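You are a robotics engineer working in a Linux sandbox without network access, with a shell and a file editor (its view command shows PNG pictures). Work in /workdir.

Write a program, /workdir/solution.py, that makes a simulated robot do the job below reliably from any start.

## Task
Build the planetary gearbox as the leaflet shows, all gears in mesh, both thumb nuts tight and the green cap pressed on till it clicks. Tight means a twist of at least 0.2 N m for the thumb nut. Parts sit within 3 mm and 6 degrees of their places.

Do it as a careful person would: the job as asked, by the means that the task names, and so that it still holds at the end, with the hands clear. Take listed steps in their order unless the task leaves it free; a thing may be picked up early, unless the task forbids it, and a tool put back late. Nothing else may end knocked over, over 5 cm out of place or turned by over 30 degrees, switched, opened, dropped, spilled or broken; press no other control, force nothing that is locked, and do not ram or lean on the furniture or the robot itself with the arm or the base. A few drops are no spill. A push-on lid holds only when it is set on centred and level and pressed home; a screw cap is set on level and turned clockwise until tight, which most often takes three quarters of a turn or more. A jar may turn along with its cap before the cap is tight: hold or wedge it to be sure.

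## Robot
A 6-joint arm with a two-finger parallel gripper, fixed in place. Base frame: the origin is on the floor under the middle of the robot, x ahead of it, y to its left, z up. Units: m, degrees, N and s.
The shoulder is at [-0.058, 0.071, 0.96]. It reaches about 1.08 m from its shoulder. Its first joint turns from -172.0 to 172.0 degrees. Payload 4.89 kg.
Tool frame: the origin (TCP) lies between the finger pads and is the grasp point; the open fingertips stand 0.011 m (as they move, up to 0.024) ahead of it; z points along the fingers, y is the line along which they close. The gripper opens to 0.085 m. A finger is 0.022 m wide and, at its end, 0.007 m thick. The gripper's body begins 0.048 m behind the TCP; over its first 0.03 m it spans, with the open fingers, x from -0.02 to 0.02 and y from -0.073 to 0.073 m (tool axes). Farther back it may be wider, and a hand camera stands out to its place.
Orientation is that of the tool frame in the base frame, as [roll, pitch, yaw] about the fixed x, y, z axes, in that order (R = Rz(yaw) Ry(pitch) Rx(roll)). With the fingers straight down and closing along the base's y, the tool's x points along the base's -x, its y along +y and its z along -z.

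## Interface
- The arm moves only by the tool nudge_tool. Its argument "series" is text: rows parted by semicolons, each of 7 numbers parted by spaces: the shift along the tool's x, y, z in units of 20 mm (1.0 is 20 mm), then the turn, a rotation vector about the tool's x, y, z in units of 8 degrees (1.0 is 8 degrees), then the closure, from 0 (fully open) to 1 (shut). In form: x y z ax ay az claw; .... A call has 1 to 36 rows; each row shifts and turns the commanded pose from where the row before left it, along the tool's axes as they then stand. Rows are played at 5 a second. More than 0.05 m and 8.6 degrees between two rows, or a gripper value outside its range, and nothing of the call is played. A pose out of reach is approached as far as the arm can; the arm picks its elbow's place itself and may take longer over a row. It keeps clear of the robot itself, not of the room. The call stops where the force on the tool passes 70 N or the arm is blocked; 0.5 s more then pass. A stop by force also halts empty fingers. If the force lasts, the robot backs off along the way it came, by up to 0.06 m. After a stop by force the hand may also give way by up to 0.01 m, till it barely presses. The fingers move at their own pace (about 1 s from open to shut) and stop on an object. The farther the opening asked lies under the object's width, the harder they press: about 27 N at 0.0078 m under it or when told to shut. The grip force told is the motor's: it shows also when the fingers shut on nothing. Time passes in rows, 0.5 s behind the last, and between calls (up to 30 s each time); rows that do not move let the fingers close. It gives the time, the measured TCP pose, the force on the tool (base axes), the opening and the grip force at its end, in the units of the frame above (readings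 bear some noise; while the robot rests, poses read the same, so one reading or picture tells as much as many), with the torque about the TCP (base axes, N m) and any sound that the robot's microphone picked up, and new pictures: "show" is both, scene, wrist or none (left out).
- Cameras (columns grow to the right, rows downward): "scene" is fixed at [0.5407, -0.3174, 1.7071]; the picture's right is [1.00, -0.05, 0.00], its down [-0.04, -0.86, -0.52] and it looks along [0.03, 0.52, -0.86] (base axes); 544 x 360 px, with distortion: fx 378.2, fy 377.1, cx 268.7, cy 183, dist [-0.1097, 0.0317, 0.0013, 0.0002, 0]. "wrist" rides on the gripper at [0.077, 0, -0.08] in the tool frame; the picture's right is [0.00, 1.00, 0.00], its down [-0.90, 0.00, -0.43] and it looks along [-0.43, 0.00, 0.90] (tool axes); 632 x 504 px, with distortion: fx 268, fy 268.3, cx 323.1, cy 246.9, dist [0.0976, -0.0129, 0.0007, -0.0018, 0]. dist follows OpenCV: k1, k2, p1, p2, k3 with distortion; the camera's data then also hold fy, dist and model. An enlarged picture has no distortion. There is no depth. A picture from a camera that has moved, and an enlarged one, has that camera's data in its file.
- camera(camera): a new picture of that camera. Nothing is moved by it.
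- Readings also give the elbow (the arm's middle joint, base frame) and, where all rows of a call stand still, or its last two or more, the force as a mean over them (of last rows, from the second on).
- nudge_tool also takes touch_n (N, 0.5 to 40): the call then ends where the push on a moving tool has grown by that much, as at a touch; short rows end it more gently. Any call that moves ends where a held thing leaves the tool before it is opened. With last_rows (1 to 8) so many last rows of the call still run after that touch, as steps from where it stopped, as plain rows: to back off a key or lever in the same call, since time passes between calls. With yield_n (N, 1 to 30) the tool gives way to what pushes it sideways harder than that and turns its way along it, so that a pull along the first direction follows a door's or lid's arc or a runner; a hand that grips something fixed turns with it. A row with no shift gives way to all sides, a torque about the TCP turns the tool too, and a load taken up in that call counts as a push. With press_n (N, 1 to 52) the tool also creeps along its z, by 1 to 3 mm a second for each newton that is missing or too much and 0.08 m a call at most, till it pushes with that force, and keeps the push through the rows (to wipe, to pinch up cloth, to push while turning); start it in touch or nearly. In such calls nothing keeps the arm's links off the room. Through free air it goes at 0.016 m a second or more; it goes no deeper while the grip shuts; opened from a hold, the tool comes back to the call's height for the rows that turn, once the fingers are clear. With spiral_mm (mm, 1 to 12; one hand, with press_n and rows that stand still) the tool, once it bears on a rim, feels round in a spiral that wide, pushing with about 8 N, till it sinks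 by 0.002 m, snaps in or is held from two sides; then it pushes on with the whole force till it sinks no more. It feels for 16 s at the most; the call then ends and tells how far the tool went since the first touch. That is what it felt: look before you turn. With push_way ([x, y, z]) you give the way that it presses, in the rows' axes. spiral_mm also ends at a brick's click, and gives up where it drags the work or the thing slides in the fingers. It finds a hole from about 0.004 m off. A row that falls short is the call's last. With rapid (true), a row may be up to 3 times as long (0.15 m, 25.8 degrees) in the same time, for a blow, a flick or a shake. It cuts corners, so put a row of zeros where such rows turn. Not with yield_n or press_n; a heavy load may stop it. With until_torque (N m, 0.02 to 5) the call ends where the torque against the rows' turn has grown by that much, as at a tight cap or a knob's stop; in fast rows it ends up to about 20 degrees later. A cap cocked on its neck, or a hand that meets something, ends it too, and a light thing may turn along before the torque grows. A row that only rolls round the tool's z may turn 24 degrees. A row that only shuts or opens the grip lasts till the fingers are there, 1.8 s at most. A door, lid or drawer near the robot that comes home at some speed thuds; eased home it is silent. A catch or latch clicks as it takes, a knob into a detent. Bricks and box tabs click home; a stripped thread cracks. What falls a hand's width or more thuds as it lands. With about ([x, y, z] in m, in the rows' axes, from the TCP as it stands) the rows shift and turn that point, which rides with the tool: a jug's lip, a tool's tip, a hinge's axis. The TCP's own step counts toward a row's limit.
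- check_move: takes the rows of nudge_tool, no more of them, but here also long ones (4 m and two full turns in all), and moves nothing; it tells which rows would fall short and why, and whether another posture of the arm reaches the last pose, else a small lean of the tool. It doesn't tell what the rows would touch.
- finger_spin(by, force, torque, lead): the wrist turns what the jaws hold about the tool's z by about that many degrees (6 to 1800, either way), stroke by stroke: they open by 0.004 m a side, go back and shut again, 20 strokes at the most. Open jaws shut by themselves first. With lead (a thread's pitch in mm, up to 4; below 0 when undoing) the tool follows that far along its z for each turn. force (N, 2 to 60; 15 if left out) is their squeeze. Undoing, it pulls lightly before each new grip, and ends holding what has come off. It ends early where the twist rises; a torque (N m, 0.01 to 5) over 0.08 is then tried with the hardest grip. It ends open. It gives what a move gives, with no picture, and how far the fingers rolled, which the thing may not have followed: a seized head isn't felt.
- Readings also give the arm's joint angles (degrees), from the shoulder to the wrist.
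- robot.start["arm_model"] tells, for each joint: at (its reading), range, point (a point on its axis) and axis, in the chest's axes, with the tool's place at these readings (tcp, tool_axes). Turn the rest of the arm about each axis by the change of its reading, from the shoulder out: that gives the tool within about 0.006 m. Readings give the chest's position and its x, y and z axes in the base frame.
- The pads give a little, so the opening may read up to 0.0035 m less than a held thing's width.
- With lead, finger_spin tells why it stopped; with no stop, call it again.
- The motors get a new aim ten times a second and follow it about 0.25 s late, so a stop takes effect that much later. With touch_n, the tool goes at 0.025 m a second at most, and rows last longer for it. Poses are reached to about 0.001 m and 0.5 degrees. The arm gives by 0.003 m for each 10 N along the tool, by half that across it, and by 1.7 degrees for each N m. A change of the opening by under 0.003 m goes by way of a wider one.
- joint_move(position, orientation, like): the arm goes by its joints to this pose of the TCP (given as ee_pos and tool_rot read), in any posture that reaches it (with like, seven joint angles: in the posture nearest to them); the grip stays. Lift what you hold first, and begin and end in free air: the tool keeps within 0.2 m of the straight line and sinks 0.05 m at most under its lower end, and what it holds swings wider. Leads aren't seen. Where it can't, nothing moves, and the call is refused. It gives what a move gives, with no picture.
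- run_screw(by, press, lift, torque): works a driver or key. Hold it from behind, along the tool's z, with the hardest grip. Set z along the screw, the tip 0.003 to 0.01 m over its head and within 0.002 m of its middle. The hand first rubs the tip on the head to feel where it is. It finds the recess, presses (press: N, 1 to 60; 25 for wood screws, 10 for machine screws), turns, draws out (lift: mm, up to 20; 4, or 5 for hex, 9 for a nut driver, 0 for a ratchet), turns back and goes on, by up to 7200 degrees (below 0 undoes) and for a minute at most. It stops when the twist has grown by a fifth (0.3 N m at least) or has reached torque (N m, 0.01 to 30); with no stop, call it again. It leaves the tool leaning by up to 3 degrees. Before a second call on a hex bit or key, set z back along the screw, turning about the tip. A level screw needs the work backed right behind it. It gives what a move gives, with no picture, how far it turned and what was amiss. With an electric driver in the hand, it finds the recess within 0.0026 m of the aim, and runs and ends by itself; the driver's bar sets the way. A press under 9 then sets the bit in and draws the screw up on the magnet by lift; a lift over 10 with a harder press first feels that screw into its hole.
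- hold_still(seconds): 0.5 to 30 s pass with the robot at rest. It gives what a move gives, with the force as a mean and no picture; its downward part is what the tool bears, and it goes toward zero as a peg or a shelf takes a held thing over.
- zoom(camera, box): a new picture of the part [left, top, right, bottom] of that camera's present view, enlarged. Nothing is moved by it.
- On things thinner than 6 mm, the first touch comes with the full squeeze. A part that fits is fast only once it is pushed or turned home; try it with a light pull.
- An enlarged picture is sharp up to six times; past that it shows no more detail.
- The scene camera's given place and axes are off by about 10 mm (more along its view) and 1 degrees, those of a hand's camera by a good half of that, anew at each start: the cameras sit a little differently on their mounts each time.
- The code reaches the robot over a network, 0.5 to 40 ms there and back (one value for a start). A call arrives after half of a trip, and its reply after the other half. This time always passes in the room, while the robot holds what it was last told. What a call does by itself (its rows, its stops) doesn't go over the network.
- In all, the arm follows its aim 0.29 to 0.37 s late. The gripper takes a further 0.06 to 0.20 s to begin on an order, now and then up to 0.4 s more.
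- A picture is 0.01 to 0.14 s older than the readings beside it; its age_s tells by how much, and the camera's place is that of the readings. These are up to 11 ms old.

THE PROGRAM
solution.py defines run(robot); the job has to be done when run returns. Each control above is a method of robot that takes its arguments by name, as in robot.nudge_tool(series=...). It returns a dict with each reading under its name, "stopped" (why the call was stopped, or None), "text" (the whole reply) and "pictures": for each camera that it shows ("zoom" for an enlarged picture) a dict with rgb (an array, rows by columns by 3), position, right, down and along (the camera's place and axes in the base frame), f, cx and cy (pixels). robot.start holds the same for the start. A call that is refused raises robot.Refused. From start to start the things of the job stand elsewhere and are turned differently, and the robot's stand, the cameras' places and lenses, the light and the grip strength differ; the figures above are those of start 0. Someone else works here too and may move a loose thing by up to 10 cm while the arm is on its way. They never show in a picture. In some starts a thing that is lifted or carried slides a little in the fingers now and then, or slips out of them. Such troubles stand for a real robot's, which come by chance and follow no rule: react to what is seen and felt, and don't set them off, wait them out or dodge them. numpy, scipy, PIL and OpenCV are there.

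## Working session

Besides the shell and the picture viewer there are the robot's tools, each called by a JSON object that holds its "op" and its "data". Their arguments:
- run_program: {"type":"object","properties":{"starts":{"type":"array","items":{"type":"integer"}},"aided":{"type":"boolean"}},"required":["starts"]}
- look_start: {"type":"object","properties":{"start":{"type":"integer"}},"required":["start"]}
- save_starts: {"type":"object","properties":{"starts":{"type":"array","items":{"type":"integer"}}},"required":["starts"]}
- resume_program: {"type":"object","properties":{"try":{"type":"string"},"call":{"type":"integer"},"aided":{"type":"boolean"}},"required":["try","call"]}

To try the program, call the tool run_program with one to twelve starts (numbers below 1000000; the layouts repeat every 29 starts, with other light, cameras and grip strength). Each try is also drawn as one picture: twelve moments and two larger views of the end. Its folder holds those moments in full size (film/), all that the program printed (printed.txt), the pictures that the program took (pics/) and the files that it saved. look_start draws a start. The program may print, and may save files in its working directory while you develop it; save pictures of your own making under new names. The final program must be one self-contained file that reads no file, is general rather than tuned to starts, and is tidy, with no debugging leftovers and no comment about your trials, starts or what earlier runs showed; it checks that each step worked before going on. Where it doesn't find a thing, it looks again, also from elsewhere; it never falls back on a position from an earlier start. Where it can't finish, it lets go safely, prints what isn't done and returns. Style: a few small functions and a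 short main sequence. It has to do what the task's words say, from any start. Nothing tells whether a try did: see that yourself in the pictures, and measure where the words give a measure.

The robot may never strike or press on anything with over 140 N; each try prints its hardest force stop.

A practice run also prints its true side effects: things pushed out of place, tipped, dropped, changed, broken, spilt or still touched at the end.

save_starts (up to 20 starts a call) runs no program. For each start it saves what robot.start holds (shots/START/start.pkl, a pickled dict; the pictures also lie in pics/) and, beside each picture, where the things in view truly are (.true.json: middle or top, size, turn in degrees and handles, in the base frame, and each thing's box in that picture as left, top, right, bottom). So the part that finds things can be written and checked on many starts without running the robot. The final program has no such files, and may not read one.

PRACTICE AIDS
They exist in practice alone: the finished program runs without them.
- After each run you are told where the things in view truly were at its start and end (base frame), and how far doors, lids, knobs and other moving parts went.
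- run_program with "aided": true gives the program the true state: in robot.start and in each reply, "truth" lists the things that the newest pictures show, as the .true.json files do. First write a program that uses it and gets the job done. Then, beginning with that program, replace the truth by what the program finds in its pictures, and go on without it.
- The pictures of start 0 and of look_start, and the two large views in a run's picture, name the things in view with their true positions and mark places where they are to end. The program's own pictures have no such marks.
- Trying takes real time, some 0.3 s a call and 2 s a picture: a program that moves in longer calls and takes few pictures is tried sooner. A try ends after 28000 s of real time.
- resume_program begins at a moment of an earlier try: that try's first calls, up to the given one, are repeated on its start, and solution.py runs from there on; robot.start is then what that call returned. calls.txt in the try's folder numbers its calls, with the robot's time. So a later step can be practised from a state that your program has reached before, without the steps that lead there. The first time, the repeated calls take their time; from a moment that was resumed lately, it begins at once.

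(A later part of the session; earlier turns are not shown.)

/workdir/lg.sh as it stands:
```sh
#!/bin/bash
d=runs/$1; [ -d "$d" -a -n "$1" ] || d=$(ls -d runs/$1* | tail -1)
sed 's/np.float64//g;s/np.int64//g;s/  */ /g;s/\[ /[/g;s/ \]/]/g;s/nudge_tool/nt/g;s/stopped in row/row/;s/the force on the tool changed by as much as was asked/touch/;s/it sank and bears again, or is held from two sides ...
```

{"op": "resume_program", "data": {"try": "044_start9", "call": 256}}

```text
start 9: the program ran to its end; ended at 601 s after 67 calls; force stops 0; side effects: none; picture: runs/046_start9/film.png
truly, at the start (base frame, m): gearbox base middle [0.656, 0.246, 0.785], turned -45.0 degrees; planet carrier middle [0.452, 0.314, 0.758], turned -138.0 degrees; short spacer middle [0.325, 0.282, 0.745], turned 141.0 degrees; short spacer middle [0.64, 0.587, 0.745], turned 90.0 degrees; ring gear middle [0.538, 0.442, 0.749], turned -45.0 degrees; planet gear middle [0.568, 0.169, 0.75], turned 135.0 degrees; planet gear middle [0.488, 0.15, 0.75], turned 135.0 degrees; planet gear middle [0.259, 0.48, 0.75], turned 54.0 degrees; sun gear middle [0.41, 0.484, 0.758], turned 64.0 degrees; planet carrier middle [1.06, 0.003, 0.754], turned 33.0 degrees; long spacer middle [0.605, 0.116, 0.749], turned 138.0 degrees; long spacer middle [0.768, -0.051, 0.753], turned -157.0 degrees; ring gear middle [0.832, 0.132, 0.749], turned -33.0 degrees; planet gear middle [0.534, 0.218, 0.75], turned 21.0 degrees; planet gear middle [0.706, 0.346, 0.75], turned -59.0 degrees; planet gear middle [0.847, -0.087, 0.754], turned -122.0 degrees
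truly, at the end (base frame, m): gearbox base middle [0.656, 0.246, 0.785], turned -45.0 degrees; planet carrier middle [0.661, 0.252, 0.769], turned -45.0 degrees; ring gear middle [0.538, 0.442, 0.749], turned -45.0 degrees; planet gear middle [0.677, 0.268, 0.773], turned 179.0 degrees; planet gear middle [0.488, 0.15, 0.75], turned 135.0 degrees; planet gear middle [0.259, 0.48, 0.75], turned 54.0 degrees; sun gear middle [0.41, 0.484, 0.758], turned 64.0 degrees; planet carrier middle [0.659, 0.239, 0.798], turned -165.0 degrees; long spacer middle [0.605, 0.116, 0.749], turned 138.0 degrees; long spacer middle [0.768, -0.051, 0.753], turned -157.0 degrees; ring gear middle [0.656, 0.246, 0.768], turned -45.0 degrees; planet gear middle [0.627, 0.254, 0.773], turned 1.0 degrees; planet gear middle [0.664, 0.218, 0.773], turned -150.0 degrees; planet gear middle [0.847, -0.087, 0.754], turned -122.0 degrees; sun gear middle [0.656, 0.246, 0.777], turned 15.0 degrees; hand crank middle [0.358, 0.381, 0.759], turned -89.0 degrees
Trying again: the carrier has to be taken hold of anew
Trying again: the carrier has to be taken hold of anew
done
```

```bash
cd /workdir && ./lg.sh 046 | cut -c1-170
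```

```text
[460.7 c243] === step 8 ('carrier', 0, 45) real 420.28 cpu 0.91
[464.1 c245] base [0.08 -0.23 0. 0. 0. 0.] 0.74
[464.1 c246] seen ring [-0.05 -0.11 0.09 -0.18 -0.02 0.] 0.8
[464.1 c247] seen sun [-0.02 -0.06 -0.82 0. -0.06 -0.05] 0.8
[469.4 c249] examine carrier [1063.93 -4.02 756.38] 0:0.00/-308
[473.9 c252] patch carrier [1053.86 -44.86 763.57] 105.4 0.67
[473.9 c252] known carrier 0.67[1054 -45 764]
[482.1 c254] examine carrier [1055.24 -58.43 756.38] 106:0.62/100 88:0.25/-111 179:0.13/-190 0:0.12/-254
[485.3 c256] twice 105:0.62 87:0.16 177:0.09 2:0.08
[485.3 c256] twice 105:0.62 96:0.17 108:0.14 119:0.11 115:0.17 113:0.15 102:0.13 92:0.15 89:0.16 77:0.12 92:0.11 104:0.16 105:0.13 97:0.08 84:0.10 73:0.10 72:0.11 155:0.1
[485.3 c256] grips 48 [1154. 1156. 1156. 1156. 1162. 1164. 1164. 1164. 1210. 1210. 1211. 1211. 1214. 1219.]
[493.9 c258] second look [0.02 -0.1 -0.07 -0.19 -0.12 0.09] 0.76 grip [1.42 3.2 4. 88.56 -18.82 -18.82] tilt 38.57 z 25.16
[499.9 c261] gripped 8.1 24.7 [0.3, -0.5, -0.8] err [0.32 -0.19 -0.11 0.18 -0.17 0.2]
[499.9 c261] TROUBLE the carrier has to be taken hold of anew
[505.0 c263] ! nt row 12: touch None [0.2, -0.1, 0.8]
[508.3 c263] set down [772.85 321.57 774.36 43.32 -33.73 97.29] short 0.08 tilt 89.97
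[514.9 c267] base [-0.06 0.13 0. 0. 0. 0.] 0.73
[514.9 c268] seen ring [-0.08 -0.14 -0.03 -0.2 -0.11 0.02] 0.8
[514.9 c269] seen sun [-0.05 -0.05 -0.95 0.09 -0.11 0.02] 0.8
[518.3 c271] examine carrier [762.98 316.55 756.38] 105:0.66/116 89:0.24/-111 178:0.11/-145 0:0.10/-211
[523.0 c273] twice 105:0.67 89:0.22 168:0.08 4:0.08
[523.0 c273] twice 105:0.67 95:0.16 111:0.10 118:0.17 117:0.23 113:0.13 98:0.19 90:0.20 90:0.20 81:0.10 94:0.14 107:0.31 105:0.55 99:0.20 82:0.12 74:0.12 71:0.09 160:0.09
[523.0 c273] grips 37 [215. 223. 227. 227. 229. 234. 235. 235. 239. 239. 241. 241. 242. 246.]
[539.1 c275] second look [0.44 0.16 0.08 0.02 -0. -0.12] 0.71 grip [-21.62 -12.48 3.25 15.69 -58.57 27.18] tilt 45.25 z 25.38
[544.8 c278] gripped 18.0 20.2 [0.1, -0.3, 0.1] err [-0.09 0.51 -0.08 0.02 0.15 0.09]
[544.8 c278] TROUBLE the carrier has to be taken hold of anew
[549.4 c280] ! nt row 12: touch None [-0.3, -0.5, -1.4]
[552.4 c280] set down [724.23 8.44 753.33 69.12 -6.58 155.25] short 1.88 tilt 11.85
[558.1 c284] base [-0.01 0.32 0. 0. 0. -0.03] 0.72
[558.1 c285] seen ring [-0.06 -0.13 -0. -0.22 -0.11 -0.] 0.8
[558.1 c286] seen sun [0.04 -0.07 -0.89 0.01 -0.13 -0.01] 0.79
[562.1 c288] examine carrier [698.52 13.65 756.38] 0:0.68/142 92:0.16/-151 106:0.14/-206
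[565.3 c290] twice 1:0.68 92:0.15 107:0.15
[565.3 c290] twice 1:0.68 4:0.50 5:0.48 1:0.64 6:0.40 2:0.60 1:0.66 3:0.59 3:0.62 85:0.06 96:0.08 108:0.09 110:0.09 102:0.09 86:0.10 77:0.09 75:0.08 94:0.11 107:0.09 122:
[565.3 c290] grips 8 [16. 25. 29. 24. 29. 30. 32. 36.]
[573.4 c292] second look [0.21 0.08 -0.37 -0.43 -0.01 -0.08] 0.67 grip [24.25 -14. 1.5 0. 0. 150.] tilt 0.58 z 3.53
[579.7 c295] gripped 17.9 17.4 [-0.2, 0.3, 0.2] err [-0.27 -0.02 0.64 -0.2 -0.1 0.17]
[583.2 c297] hold [-0.27 0.08 0.54] [-0.11 0.08 0.25] 0.72 17.9
[587.5 c300] entry err [-0.04 -0.28 0.37 -0.2 0. -0.08] [0.0, -0.1, -0.1] roll 33.08
[591.0 c302] lowered [-0.37 0.29 -0.63 -0.2 0.1 -0.08] [-0.3, -0.3, -0.3] 17.9
[595.2 c306] seen carrier [0.29 -0.16 -0.51 0.14 0.27 -0.13] 0.77
[596.8 c307] === step 9 ('long spacer', 0, 34) real 573.96 cpu 42.76
[600.8 c309] times {'nt': [32, 67, 115], 'zoom': [24, 28, 0], 'joint_move': [4, 3, 4], 'nt+touch_n': [7, 18, 22]} cpu 42.76
```

```bash
cd /workdir && cat final.py && python3 final.py && wc solution.py && ls runs | tail -20
```

```text
import glob,re,ast
text=''.join(open(f).read() for f in sorted(glob.glob('src/[a-z]_*.py')))
lines=[l for l in text.split('\n') if not re.match(r'\s*(log|overlay)\(',l)]
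out='\n'.join(lines).rstrip('\n')+'\n'
ast.parse(out)
open('solution.py','w').write(out)
print(len(lines),'lines; long:',[(i+1,len(l)) for i,l in enumerate(lines) if len(l)>120])
tree=ast.parse(out)
names=[n.id for n in ast.walk(tree) if isinstance(n,ast.Name) and isinstance(n.ctx,ast.Load)]+[n.attr for n in ast.walk(tree) if isinstance(n,ast.Attribute) and isinstance(n.ctx,ast.Load)]
for n in ast.walk(tree):
    if isinstance(n,(ast.FunctionDef,ast.ClassDef)) and n.name not in names and n.name not in('run','__init__'): print('unused def',n.name)
    if isinstance(n,ast.FunctionDef):
        st={m.id for m in ast.walk(n) if isinstance(m,ast.Name) and isinstance(m.ctx,ast.Store)}|{a.arg for a in n.args.args}
        ld={m.id for m in ast.walk(n) if isinstance(m,ast.Name) and isinstance(m.ctx,ast.Load)}
        if st-ld-{'_','self'}: print('unused in',n.name,st-ld-{'_','self'})
for n in tree.body:
    if isinstance(n,ast.Assign):
        for m in ast.walk(n.targets[0]):
            if isinstance(m,ast.Name) and m.id not in names: print('unused const',m.id)
1520 lines; long: []
 1519  8931 70955 solution.py
043_start37
043_start38
043_start40
043_start41
043_start46
043_start52
044_start1
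044_start13
044_start15
044_start18
044_start19
044_start2
044_start21
044_start24
044_start27
044_start4
044_start6
044_start9
045_start6
046_start9
```

```bash
cd /workdir && sed -n 1,520p solution.py
```

```text
"""Builds the two-stage planetary gearbox in the order of its leaflet.

Lengths are in millimetres and angles in degrees; a pose is a 4 x 4 matrix.
Every part is located by fitting the edges of its shape to hand-camera pictures.
"""
from collections import Counter, namedtuple
from contextlib import suppress

import cv2
import numpy as np
from scipy.optimize import least_squares
from scipy.spatial import cKDTree
from scipy.spatial.transform import Rotation


# ---------------------------------------------------------------- poses

def pose(x=0.0, y=0.0, z=0.0, yaw=0.0):
    return screw([x, y, z, 0, 0, yaw])


def screw(six):
    """The pose with this shift and this rotation vector."""
    T = np.eye(4)
    T[:3, :3] = cv2.Rodrigues(np.radians(np.asarray(six[3:], float)))[0]
    T[:3, 3] = six[:3]
    return T


def leaning(angle):
    return screw([0, 0, 0, 0, angle, 0])


def unscrew(T):
    return np.r_[T[:3, 3], Rotation.from_matrix(T[:3, :3]).as_rotvec(degrees=True)]


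def inv(T):
    return np.linalg.inv(T)


def apply(T, points):
    return np.asarray(points, float) @ T[:3, :3].T + T[:3, 3]


def nudged(T, six):
    """T shifted along the base axes and turned about its own origin."""
    step = screw(six)
    step[:3, 3] += T[:3, 3] - step[:3, :3] @ T[:3, 3]
    return step @ T


def at_height(T, z):
    return pose(z=z - T[2, 3]) @ T


def yaw_of(T):
    return np.degrees(np.arctan2(T[1, 0], T[0, 0]))


def tilt_of(T):
    return np.degrees(np.arccos(np.clip(T[2, 2], -1, 1)))


def wrap(angle, period=360.0):
    return (angle + period / 2) % period - period / 2


def sweep(angle, step):
    """Angles from 0 to this one, less than a step apart."""
    return np.linspace(0, angle, int(abs(angle) / step) + 2)


def apart(A, B):
    """Level distance between two poses."""
    return np.hypot(*(A[:2, 3] - B[:2, 3]))


def gap_between(points, others):
    return cKDTree(others).query(points)[0].min(initial=99)


def unit(v):
    return v / np.maximum(np.linalg.norm(v, axis=-1, keepdims=True), 1e-9)


# ---------------------------------------------------------------- shapes

def disc(radius, x=0.0, y=0.0, sides=36, phase=0.0):
    angles = np.radians(phase + np.arange(sides) * 360 / sides)
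    return np.c_[x + radius * np.cos(angles), y + radius * np.sin(angles)]


def bar(*stations):
    """Outline that is symmetric about the x axis, from (x, half width) pairs."""
    side = np.array(stations, float)
    return np.r_[side * [1, -1], side[::-1]]


def around(count, outline, low, high, phase=0.0):
    """Copies of a prism, spread evenly about the z axis."""
    return [(outline @ pose(yaw=phase + k * 360 / count)[:2, :2].T, low, high) for k in range(count)]


class Shape:
    """A union of upright prisms (outline, low, high), less holes that go right through.

    It looks the same after a turn by period (0 if it is round). Its edges are sampled at the
    given spacing, leaving out those within the radius vague.
    """

    def __init__(self, prisms, holes=(), period=360.0, spacing=0.7, vague=0.0):
        self.period = period
        self.corners = np.vstack([np.c_[o, np.full(len(o), z)] for o, *ends in prisms for z in ends])
        self.radius = np.hypot(*self.corners[:, :2].T).max()
        self.height = self.corners[:, 2].max()
        self.middle = np.array([0, 0, self.height / 2])
        self._rasterise(prisms, holes)
        walls = list(prisms)
        for hole in holes:
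            beside = self._cell(hole[0] + 0.5 * unit(hole[0] - hole.mean(0)))
            walls.append((hole[::-1], self.low[beside], self.high[beside]))
        edges = np.concatenate([self._edge_samples(*wall, spacing) for wall in walls])
        point, _, one, other = edges.transpose(1, 0, 2)
        buried = self.holds(point + 0.4 * one - 0.2 * other) | self.holds(point + 0.4 * other - 0.2 * one)
        self.edges = edges[~buried & self.holds(point - 0.2 * (one + other)) & (np.hypot(*point.T[:2]) >= vague)]
        self.core = self.edges[:, 0] - self.edges[:, 2] - self.edges[:, 3]
        self.cloud = point[np.unique(np.rint(point / 4), axis=0, return_index=True)[1]]

    def _cell(self, points):
        index = np.clip(np.rint((points[..., :2] + self.radius + 1) * 10), 0, len(self.low) - 1).astype(int)
        return index[..., 1], index[..., 0]

    def _rasterise(self, prisms, holes):
        size = int(20 * (self.radius + 1)) + 1
        self.low = np.full((size, size), np.inf, np.float32)
        self.high = -self.low
        for outline, low, high in list(prisms) + [(hole, None, None) for hole in holes]:
            corners = np.rint((outline + self.radius + 1) * 160).astype(np.int32)
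            inside = cv2.fillPoly(np.zeros((size, size), np.uint8), [corners], 1, shift=4) > 0
            self.low[inside] = np.inf if low is None else np.minimum(self.low[inside], low)
            self.high[inside] = -np.inf if low is None else np.maximum(self.high[inside], high)

    @staticmethod
    def _edge_samples(outline, low, high, spacing):
        """Rows of (point, direction, normal of one face, normal of the other face)."""
        up = np.array([0.0, 0.0, 1.0])
        corners = np.c_[outline, np.zeros(len(outline))]
        sides = np.roll(corners, -1, 0) - corners
        normals = unit(np.cross(sides, up))
        rows = []
        for corner, side, normal, before in zip(corners, sides, normals, np.roll(normals, 1, 0)):
            count = max(1, round(np.linalg.norm(side) / spacing))
            for share in (np.arange(count) + 0.5) / count:
                rows.append([corner + share * side + high * up, unit(side), normal, up])
                rows.append([corner + share * side + low * up, unit(side), normal, -up])
            if np.cross(before, normal)[2] > 0:
                rows += [[corner + z * up, up, normal, before] for z in np.arange(low + spacing / 2, high, spacing)]
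        return np.array(rows)

    def holds(self, points):
        cell = self._cell(points)
        return (points[..., 2] > self.low[cell]) & (points[..., 2] < self.high[cell])

    def hides(self, points, eye):
        """Which of the points this shape hides from the eye, all in its own frame."""
        rays = unit(eye - points)
        reach = np.hypot(self.radius, self.height / 2)
        nearest = ((self.middle - points) * rays).sum(1)
        steps = np.maximum(nearest - reach, 0.3)[:, None] + 2 * reach * np.linspace(0, 1, 48) ** 1.5
        return self.holds(points[:, None] + steps[..., None] * rays[:, None]).any(1)

    def seen_edges(self, eye):
        """Edge samples that show from the eye: outlines, and rims whose two faces both show."""
        point, way, one, other = self.edges.transpose(1, 0, 2)
        first, second = (((eye - point) * normal).sum(1) > 0 for normal in (one, other))
        edges = self.edges[(first != second) | (first & second & (way[:, 2] == 0))]
        return edges[~self.hides(edges[:, 0] + 0.2 * (edges[:, 2] + edges[:, 3]), eye)]


def gear_prisms():
    tooth = bar((11.5, 1.9), (14, 1.95), (15.5, 1.55), (17.2, 0.45))
    return [(disc(12), 0, 11.2)] + around(12, tooth, 1.9, 9.7)


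def hexagon(across_flats):
    return disc(across_flats / np.sqrt(3), sides=6, phase=30)


SHAPES = {
    "base": Shape([(bar((-87.7, 57.7), (87.7, 57.7)), 10.65, 11.1), (disc(12.1), 11.1, 15.5), (disc(7.8), 15.5, 21.9),
                   (disc(3.9), 21.9, 89.2), (disc(1.8), 90.5, 91)]
                  + around(2, disc(2.9, 70), 11.1, 68) + around(2, disc(2, 70), 68.8, 69.3), [], 180, 1.5),
    "carrier": Shape([(disc(14.7, sides=12), 0, 8)] + around(3, bar((10, 9), (30, 9)), 0, 8, 90)
                     + around(3, disc(8.9, 30), 0, 8, 90) + around(3, disc(4, 30), 8, 25.6, 90)
                     + around(3, disc(2.3, 30, sides=18), 27.7, 28.3, 90), [hexagon(16.6)], 120, 1),
    "short spacer": Shape([(disc(9, sides=72), 0, 11)], [disc(3.3)], 0),
    "long spacer": Shape([(disc(9, sides=72), 0, 18)], [disc(3.3)], 0),
    "ring": Shape([(disc(55, sides=180), 0, 11)] + around(2, bar((50, 7.45), (70, 7.45)), 0, 11)
                  + around(2, disc(10, 70, sides=60), 0, 11),
                  [disc(43), disc(3.25, 70), disc(3.25, -70)], 180, 2, vague=50),
    "planet": Shape(gear_prisms() + [(disc(8.5, sides=72), 11.2, 20.3)], [disc(4.25)], 30),
    "sun": Shape(gear_prisms() + [(disc(11.5), 11.2, 21.2), (hexagon(16), 21.2, 28.8)], [disc(4.25)], 60),
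    "nut": Shape([(disc(8), 0, 4.1), (disc(12.8, sides=12), 4.1, 14.2)], [disc(3.5)], 30),
    "crank": Shape([(disc(14.1), 0, 8), (bar((-28, 9), (-9, 9)), 0, 8), (disc(9, -28), 0, 8),
                    (bar((9, 7), (37.5, 7)), 0, 8), (disc(7, 37.5), 0, 8), (disc(5.8, 37.5), 8, 29)],
                   [hexagon(16.6)], 360, 1),
    "cap": Shape([(disc(11, sides=72), 0, 12), (disc(4.2), -0.3, 0)], [], 0),
}
FINGER = Shape([(bar((-12, 4.5), (12, 4.5)), 0, 60), (bar((-15, 12), (15, 12)) + [0, 12], 18, 75)], spacing=20)


def round_grips(width, height, step=15, phase=0, dislike=0.0):
    return [(pose(0, 0, height, yaw), width, dislike) for yaw in range(phase, 360, step)]


def face_grips(thickness, x=0.0):
    """Grips across the two flat faces, good only for carrying a part that lies on its side to more room."""
    return [(pose(x, 0, thickness / 2, yaw) @ screw([0, 0, 0, side, 0, 0]) @ pose(z=-3.5), thickness, 1000)
            for yaw in range(0, 360, 60) for side in (-90, 90)]


# Ways to hold each part: the hand's pose on it, the width there and how much that way is disliked.
GRIPS = {
    "carrier": [(pose(yaw=arm) @ pose(28, 0, 1.5, yaw), 18, dislike)
                for arm in (90, 210, 330) for yaw, dislike in ((180, 0), (0, 25))] + face_grips(8),
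    "short spacer": round_grips(18, 2) + face_grips(11),
    "long spacer": round_grips(18, 5) + face_grips(18),
    "ring": [(pose(yaw=ear) @ pose(70, 0, 1.5, 180 + yaw), 20, abs(yaw) / 2)
             for ear in (0, 180) for yaw in (-20, 0, 20)]
            + [(pose(yaw=side + yaw) @ pose(48.5, 0, 1.5, way), 12.5, 20 + abs(yaw) / 2)
               for side in (90, 270) for yaw in range(-50, 51, 10) for way in (90, 270)],
    "planet": round_grips(17, 12.7) + round_grips(33.5, 2.5, 30, 15, dislike=60) + face_grips(20.3),
    "sun": round_grips(16, 22.5, 60, 30) + round_grips(23, 13, dislike=40) + round_grips(33.5, 2.5, 30, 15, dislike=70),
    "nut": round_grips(25.5, 4.5, 30, 15) + face_grips(14.2),
    "crank": [(pose(-23, 0, 1.5), 18, 0), (pose(-23, 0, 1.5, 180), 18, 25)] + face_grips(8, -23)
             + [(pose(37.5, 0, 12, yaw), 11.6, 70 + abs(wrap(yaw, 180))) for yaw in range(0, 360, 30)],
    "cap": round_grips(22, 2.5) + face_grips(13),
}

# Ways in which each part may lie other than upright: its tilt and the direction of the side that is down.
RESTS = {
    "carrier": [(90, 30), (106, 30), (180, 0)],
    "short spacer": [(90, 0)],
    "long spacer": [(90, 0)],
    "ring": [],
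    "planet": [(90, 15), (128, 0), (128, 15), (180, 0)],
    "sun": [(115, 0), (115, 15), (115, 30), (115, 45), (180, 0)],
    "nut": [(42, 15), (90, 15), (180, 0)],
    "crank": [(90, 79), (90, -79), (122, 97), (122, -97), (163, 180)],
    "cap": [(90, 0), (180, 0)],
}
ON_POSTS = "short spacer", "long spacer", "ring"

# The leaflet's steps: the part, the direction of its place from the shaft and the height of its seat.
STEPS = [("carrier", 0, 16), ("short spacer", 0, 12), ("short spacer", 180, 12), ("ring", 0, 23),
         ("planet", 90, 24), ("planet", 210, 24), ("planet", 330, 24), ("sun", 0, 24),
         ("carrier", 0, 45), ("long spacer", 0, 34), ("long spacer", 180, 34), ("ring", 0, 52),
         ("planet", 90, 53), ("planet", 210, 53), ("planet", 330, 53), ("sun", 0, 53),
         ("nut", 0, 63), ("nut", 180, 63), ("crank", 0, 74), ("cap", 0, 83)]

# How far over its seat a part may be let go: gears sink into mesh, nuts and the cap are fastened afterwards.
LEFT_PROUD = {"planet": 4.5, "sun": 4.5, "nut": 8.0, "cap": 3.5, "carrier": 1.5, "crank": 1.5}


# ---------------------------------------------------------------- fitting shapes to pictures

def even_grain(rgb):
    """The picture on a scale where its grain is alike in light and shade."""
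    return 20 * np.sqrt(rgb.astype(np.float32) + 10)


class View:
    """An undistorted picture with its camera's pose and the (shape, pose) pairs that block it."""

    def __init__(self, picture, camera, blockers=()):
        self.rgb = np.ascontiguousarray(picture["rgb"])
        self.f, self.centre = picture["f"], np.array([picture["cx"], picture["cy"]])
        self.size = np.array(self.rgb.shape[1::-1])
        self.camera, self.blockers = camera, list(blockers)
        self.smooth = cv2.GaussianBlur(even_grain(self.rgb), (0, 0), 1.0)
        self.slopes = [cv2.Sobel(self.smooth, -1, dx, 1 - dx) / 8 for dx in (1, 0)]

    def project(self, points, camera=None):
        local = apply(inv(self.camera if camera is None else camera), points)
        return local[..., :2] / local[..., 2:] * self.f + self.centre

    def shows(self, pixels):
        return ((pixels > 3) & (pixels < self.size - 4)).all(-1)

    def rays(self, pixels):
        return unit((pixels - self.centre) / self.f @ self.camera[:3, :2].T + self.camera[:3, 2])

    def on_level(self, pixels, z):
        """Where the rays of these pixels meet the height z."""
        rays = self.rays(pixels)
        return self.camera[:3, 3] + rays * (z - self.camera[2, 3]) / rays[..., 2:]

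    def scale(self, T):
        """Pixels to the millimetre at this pose."""
        return self.f / max(apply(inv(self.camera), T[:3, 3])[2], 30)

    def clutter(self, points):
        """How much the colour varies over these points."""
        pixels = self.project(points).astype(np.float32)
        colours = cv2.remap(self.smooth, pixels[None], None, cv2.INTER_LINEAR, borderMode=cv2.BORDER_REPLICATE)[0]
        plane = np.c_[points[:, :2] - points[0, :2], np.ones(len(points))]
        return np.linalg.norm((colours - plane @ np.linalg.lstsq(plane, colours, rcond=None)[0]).std(0))

    def outline(self, shape, T):
        """The shape's visible edge points, with their pixels and outward normals in the picture."""
        eye = self.camera[:3, 3]
        edges = shape.seen_edges(apply(inv(T), eye))
        for other, where in self.blockers:
            edges = edges[~other.hides(apply(inv(where) @ T, edges[:, 0]), apply(inv(where), eye))]
        point, way, one, other = edges.transpose(1, 0, 2)
        pixels, ahead, outside = (self.project(apply(T, point + 0.1 * d)) for d in (0, way, one + other))
        normals = unit(ahead - pixels)[:, ::-1] * [1, -1]
        normals *= np.sign(((outside - pixels) * normals).sum(1))[:, None]
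        keep = self.shows(pixels) & (np.linalg.norm(ahead - pixels, axis=1) > 0.03 * self.scale(T))
        return point[keep], pixels[keep], normals[keep]

    def find_edges(self, pixels, normals, reach):
        """How far along each normal the likeliest edge lies, and how clear it is (0 to 1)."""
        steps = np.arange(-reach - 1, reach + 1.01, 0.5)
        where = (pixels[:, None] + steps[:, None] * normals[:, None]).astype(np.float32)
        dx, dy = (cv2.remap(slope, where, None, cv2.INTER_CUBIC) for slope in self.slopes)
        nx, ny = normals.T[:, :, None, None]
        slope = np.linalg.norm(dx * nx + dy * ny, axis=2)
        clean = np.maximum(slope - 1.5 * np.linalg.norm(dy * nx - dx * ny, axis=2), 0)[:, 1:-1]
        left, here, right = slope[:, :-2], slope[:, 1:-1], slope[:, 2:]
        clean *= (here >= left) & (here > right)
        best = np.arange(len(pixels)), (np.sqrt(clean) * np.exp(-(steps[1:-1] / reach) ** 2)).argmax(1)
        bend = np.maximum(2 * here[best] - left[best] - right[best], 1e-6)
        offsets = steps[1:-1][best[1]] + np.clip(0.25 * (right[best] - left[best]) / bend, -0.25, 0.25)
        return offsets, clean[best] ** 2 / (clean[best] ** 2 + 1.5 ** 2)

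    def match(self, shape, T, reach):
        """Edge points of the shape, the pixels where they are seen, normals and weights."""
        points, pixels, normals = self.outline(shape, T)
        if not len(points):
            return points, pixels, normals, np.zeros(0)
        offsets, weights = self.find_edges(pixels, normals, reach)
        return points, pixels + offsets[:, None] * normals, normals, weights

    def misfit(self, match, T, camera=None):
        points, pixels, normals, _ = match
        return ((self.project(apply(T, points), camera) - pixels) * normals).sum(1)

    def support(self, shape, T):
        """The share of the shape's edges that the picture bears out."""
        slack = max(1.0, 0.2 * self.scale(T))
        match = self.match(shape, T, 2 * slack)
        if len(match[0]) < 20:
            return 0.0
        return np.mean(match[3] * np.exp(-0.5 * (self.misfit(match, T) / slack) ** 2))


FLAT, STANDING, UPRIGHT = ((50, 50, z, 0, 0, 50) for z in (0, 3, 50))
LYING, FREE = (50, 50, 3, 15, 15, 50), (50,) * 6


def refine(views, shape, T, freedom=UPRIGHT, reach=1.5):
    """Draws the shape onto the nearby edges; freedom is the expected error of each coordinate."""
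    spread = np.array(freedom, float)
    axes = np.flatnonzero(spread)
    moved = np.zeros(len(axes))
    for share in (1, 1, 0.6, 0.35, 0.2, 0):
        rows, errors = [np.diag(3 / spread[axes])], [3 * moved / spread[axes]]
        if not shape.period:
            rows.append(30 * np.r_[0, 0, 0, T[:3, 2]][None, axes])
            errors.append([0.0])
        for view in views:
            pixels = np.clip(share * reach * view.scale(T), 2.5, 40)
            match = view.match(shape, T, pixels)
            error = view.misfit(match, T)
            weight = np.sqrt(match[3] / (1 + (3 * error / pixels) ** 2))
            slopes = [view.misfit(match, nudged(T, 0.01 * np.eye(6)[k])) - error for k in axes]
            rows.append(100 * np.array(slopes).T * weight[:, None])
            errors.append(error * weight)
        step = np.zeros(6)
        step[axes] = np.linalg.lstsq(np.vstack(rows), -np.concatenate(errors), rcond=None)[0]
        moved += step[axes]
        T = nudged(T, step)
    return T, np.mean([view.support(shape, T) for view in views])


def edge_field(rgb):
    """Edge directions of a picture as doubled angles, so that clutter cancels."""
    dx, dy = (cv2.Scharr(even_grain(rgb), -1, k, 1 - k) / 32 for k in (1, 0))
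    field = np.dstack([(dx * dx - dy * dy).sum(2), (2 * dx * dy).sum(2)])
    size = np.sqrt(np.linalg.norm(field, axis=2, keepdims=True))
    return cv2.GaussianBlur(field / (size * (size + 12) + 1e-6), (0, 0), 0.7)


def correlate(field, pixels, normals, span):
    """How well an outline agrees with the edge field at each shift of up to span pixels."""
    cells = np.rint(pixels).astype(int)
    corner, size = cells.min(0), np.ptp(cells, axis=0) + 1
    stencil = np.zeros((size[1], size[0], 2), np.float32)
    nx, ny = normals.T
    np.add.at(stencil, tuple((cells - corner).T[::-1]), np.c_[nx * nx - ny * ny, 2 * nx * ny] / len(cells))
    window = cv2.warpAffine(field, np.c_[np.eye(2), span - corner], tuple(int(s) for s in size + 2 * span))
    return cv2.matchTemplate(window, stencil, cv2.TM_CCORR)


def search(view, shape, guesses, within, freedom=UPRIGHT):
    """The best fit of the shape that is turned like one of the guesses and lies near it."""
    grain = max(shape.radius / 45, 0.4)
    shrink = min(1.0, 1 / (grain * view.scale(guesses[0])))
    field = edge_field(cv2.resize(view.rgb, None, fx=shrink, fy=shrink, interpolation=cv2.INTER_AREA))
    span = int(within * view.scale(guesses[0]) * shrink) + 1
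    found = []
    for T in guesses:
        _, pixels, normals = view.outline(shape, T)
        if len(pixels) < 20:
            continue
        _, score, _, place = cv2.minMaxLoc(correlate(field, (pixels + 0.5) * shrink - 0.5, normals, span))
        middle = apply(T, shape.middle)
        seen = view.on_level(view.project(middle) + (np.array(place) - span) / shrink, middle[2])
        found.append((score, pose(*(seen - middle)) @ T))
    found.sort(key=lambda item: -item[0])
    fits = [refine([view], shape, T, freedom, 3 * grain) for _, T in found[:3]]
    return max(fits, key=lambda fit: fit[1], default=(guesses[0], 0.0))


def turns(shape, T):
    """The pose T at every distinct turn of the shape about the vertical through its middle."""
    period, step = (shape.period or 1, 5) if abs(T[2, 2]) > 0.99 else (360, 12)
    pivot = pose(*apply(T, shape.middle))
    return [pivot @ pose(yaw=yaw) @ inv(pivot) @ T for yaw in np.arange(0, period, step * min(1, 40 / shape.radius))]


# ---------------------------------------------------------------- the arm
# The hand's frame has its origin between the shut fingertips, z up the fingers, x towards the camera.

HAND_IN_TOOL = screw([0, 0, 24, 180, 0, 0])
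FULL_OPENING = 85.0
ARM_ORIGIN, ARM_OFFSET = np.array([60.0, 0.0, 960.0]), 134.0
UPPER_ARM, FOREARM, WRIST_LENGTH, HAND_LENGTH = 425.0, 392.0, 100.0, 266.0
MOST_STRETCH, MOST_RECLINE = 0.99, 14.0

Posture = namedtuple("Posture", "stretch roll dip recline")


class Trouble(Exception):
    """A step did not work out, but may do so at another try."""


class Hopeless(Exception):
    """The job cannot be finished."""


def posture(hand):
    """How far the arm is stretched (1 is straight), its hand rolls, its wrist dips and its elbow leans back."""
    wrist = apply(hand, [0, 0, HAND_LENGTH]) - ARM_ORIGIN
    swing = np.arctan2(wrist[1], wrist[0]) - np.arcsin(min(1, ARM_OFFSET / np.hypot(*wrist[:2])))
    side = np.array([-np.sin(swing), np.cos(swing), 0])
    out = unit(np.cross(side, hand[:3, 2]))
    forearm_end = wrist - ARM_OFFSET * side - WRIST_LENGTH * out
    roll = np.degrees(np.arctan2(out @ hand[:3, 1], -out @ hand[:3, 0]))
    span = np.linalg.norm(forearm_end)
    bend = np.arccos(min(1, (UPPER_ARM ** 2 + span ** 2 - FOREARM ** 2) / (2 * UPPER_ARM * span)))
    recline = np.degrees(bend - np.arccos(forearm_end[2] / span))
    return Posture(span / (UPPER_ARM + FOREARM), roll, -forearm_end[2], recline)


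def reachable(hand):
    stretch, roll, dip, _ = posture(hand)
    return 0.19 < stretch < MOST_STRETCH and abs(roll) < 160 and dip < 55


def within_reach(hand):
    """The pose, shifted towards the robot or away from it as far as the arm needs."""
    outwards = unit((hand[:3, 3] - ARM_ORIGIN) * [1, 1, 0])
    for _ in range(200):
        stretch, _, _, recline = posture(hand)
        if stretch < MOST_STRETCH and recline < MOST_RECLINE:
            break
        hand = pose(*outwards * (3 if stretch < MOST_STRETCH else -3)) @ hand
    return hand


def rolled(point, roll=0.0):
    """The upright hand pose at this point that rolls the last joint so far."""
    return pose(*point, roll - posture(pose(*point)).roll)


def hand_boxes(opening):
    """Low and high corners of boxes that enclose the half of the hand with positive y."""
    w = opening / 2
    boxes = np.array([(-11, w, 0, 11, w + 8, 20), (-11, w, 20, 11, w + 14, 40), (-19.5, w, 39, 19.5, w + 14, 72),
                      (-14, w, 42, 14, w + 33, 55), (-14, w, 55, 14, w + 42, 72), (-20, 0, 72, 20, 68, 102),
                      (-38, 0, 102, 38, 68, 125), (60, 0, 88, 100, 22, 130), (-62, 0, 105, 70, 22, 160),
                      (-45, 0, 125, 45, 45, 205), (-60, 0, 205, 60, 60, 330)])
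    return boxes[:, :3], boxes[:, 3:]


def clearance(hand, opening, points):
    """The gap between the hand and the nearest of the points."""
    low, high = hand_boxes(opening)
    local = apply(inv(hand), points)[:, None]
    local[..., 1] = abs(local[..., 1])
    return np.maximum(low - local, local - high).max(2).min(initial=99)


def lowest_point(hand, opening):
    low, high = hand_boxes(opening)
    up = np.array([hand[2, 0], -abs(hand[2, 1]), hand[2, 2]])
    return hand[2, 3] + np.minimum(low * up, high * up).sum(1).min()


def picture_pose(picture):
    T = pose(*1000 * np.asarray(picture["position"]))
    T[:3, :3] = Rotation.from_matrix(np.c_[picture["right"], picture["down"], picture["along"]]).as_matrix()
    return T


def between(start, goal, step):
    """Poses along the straight way, rolling the wrist the way that its joint allows."""
```

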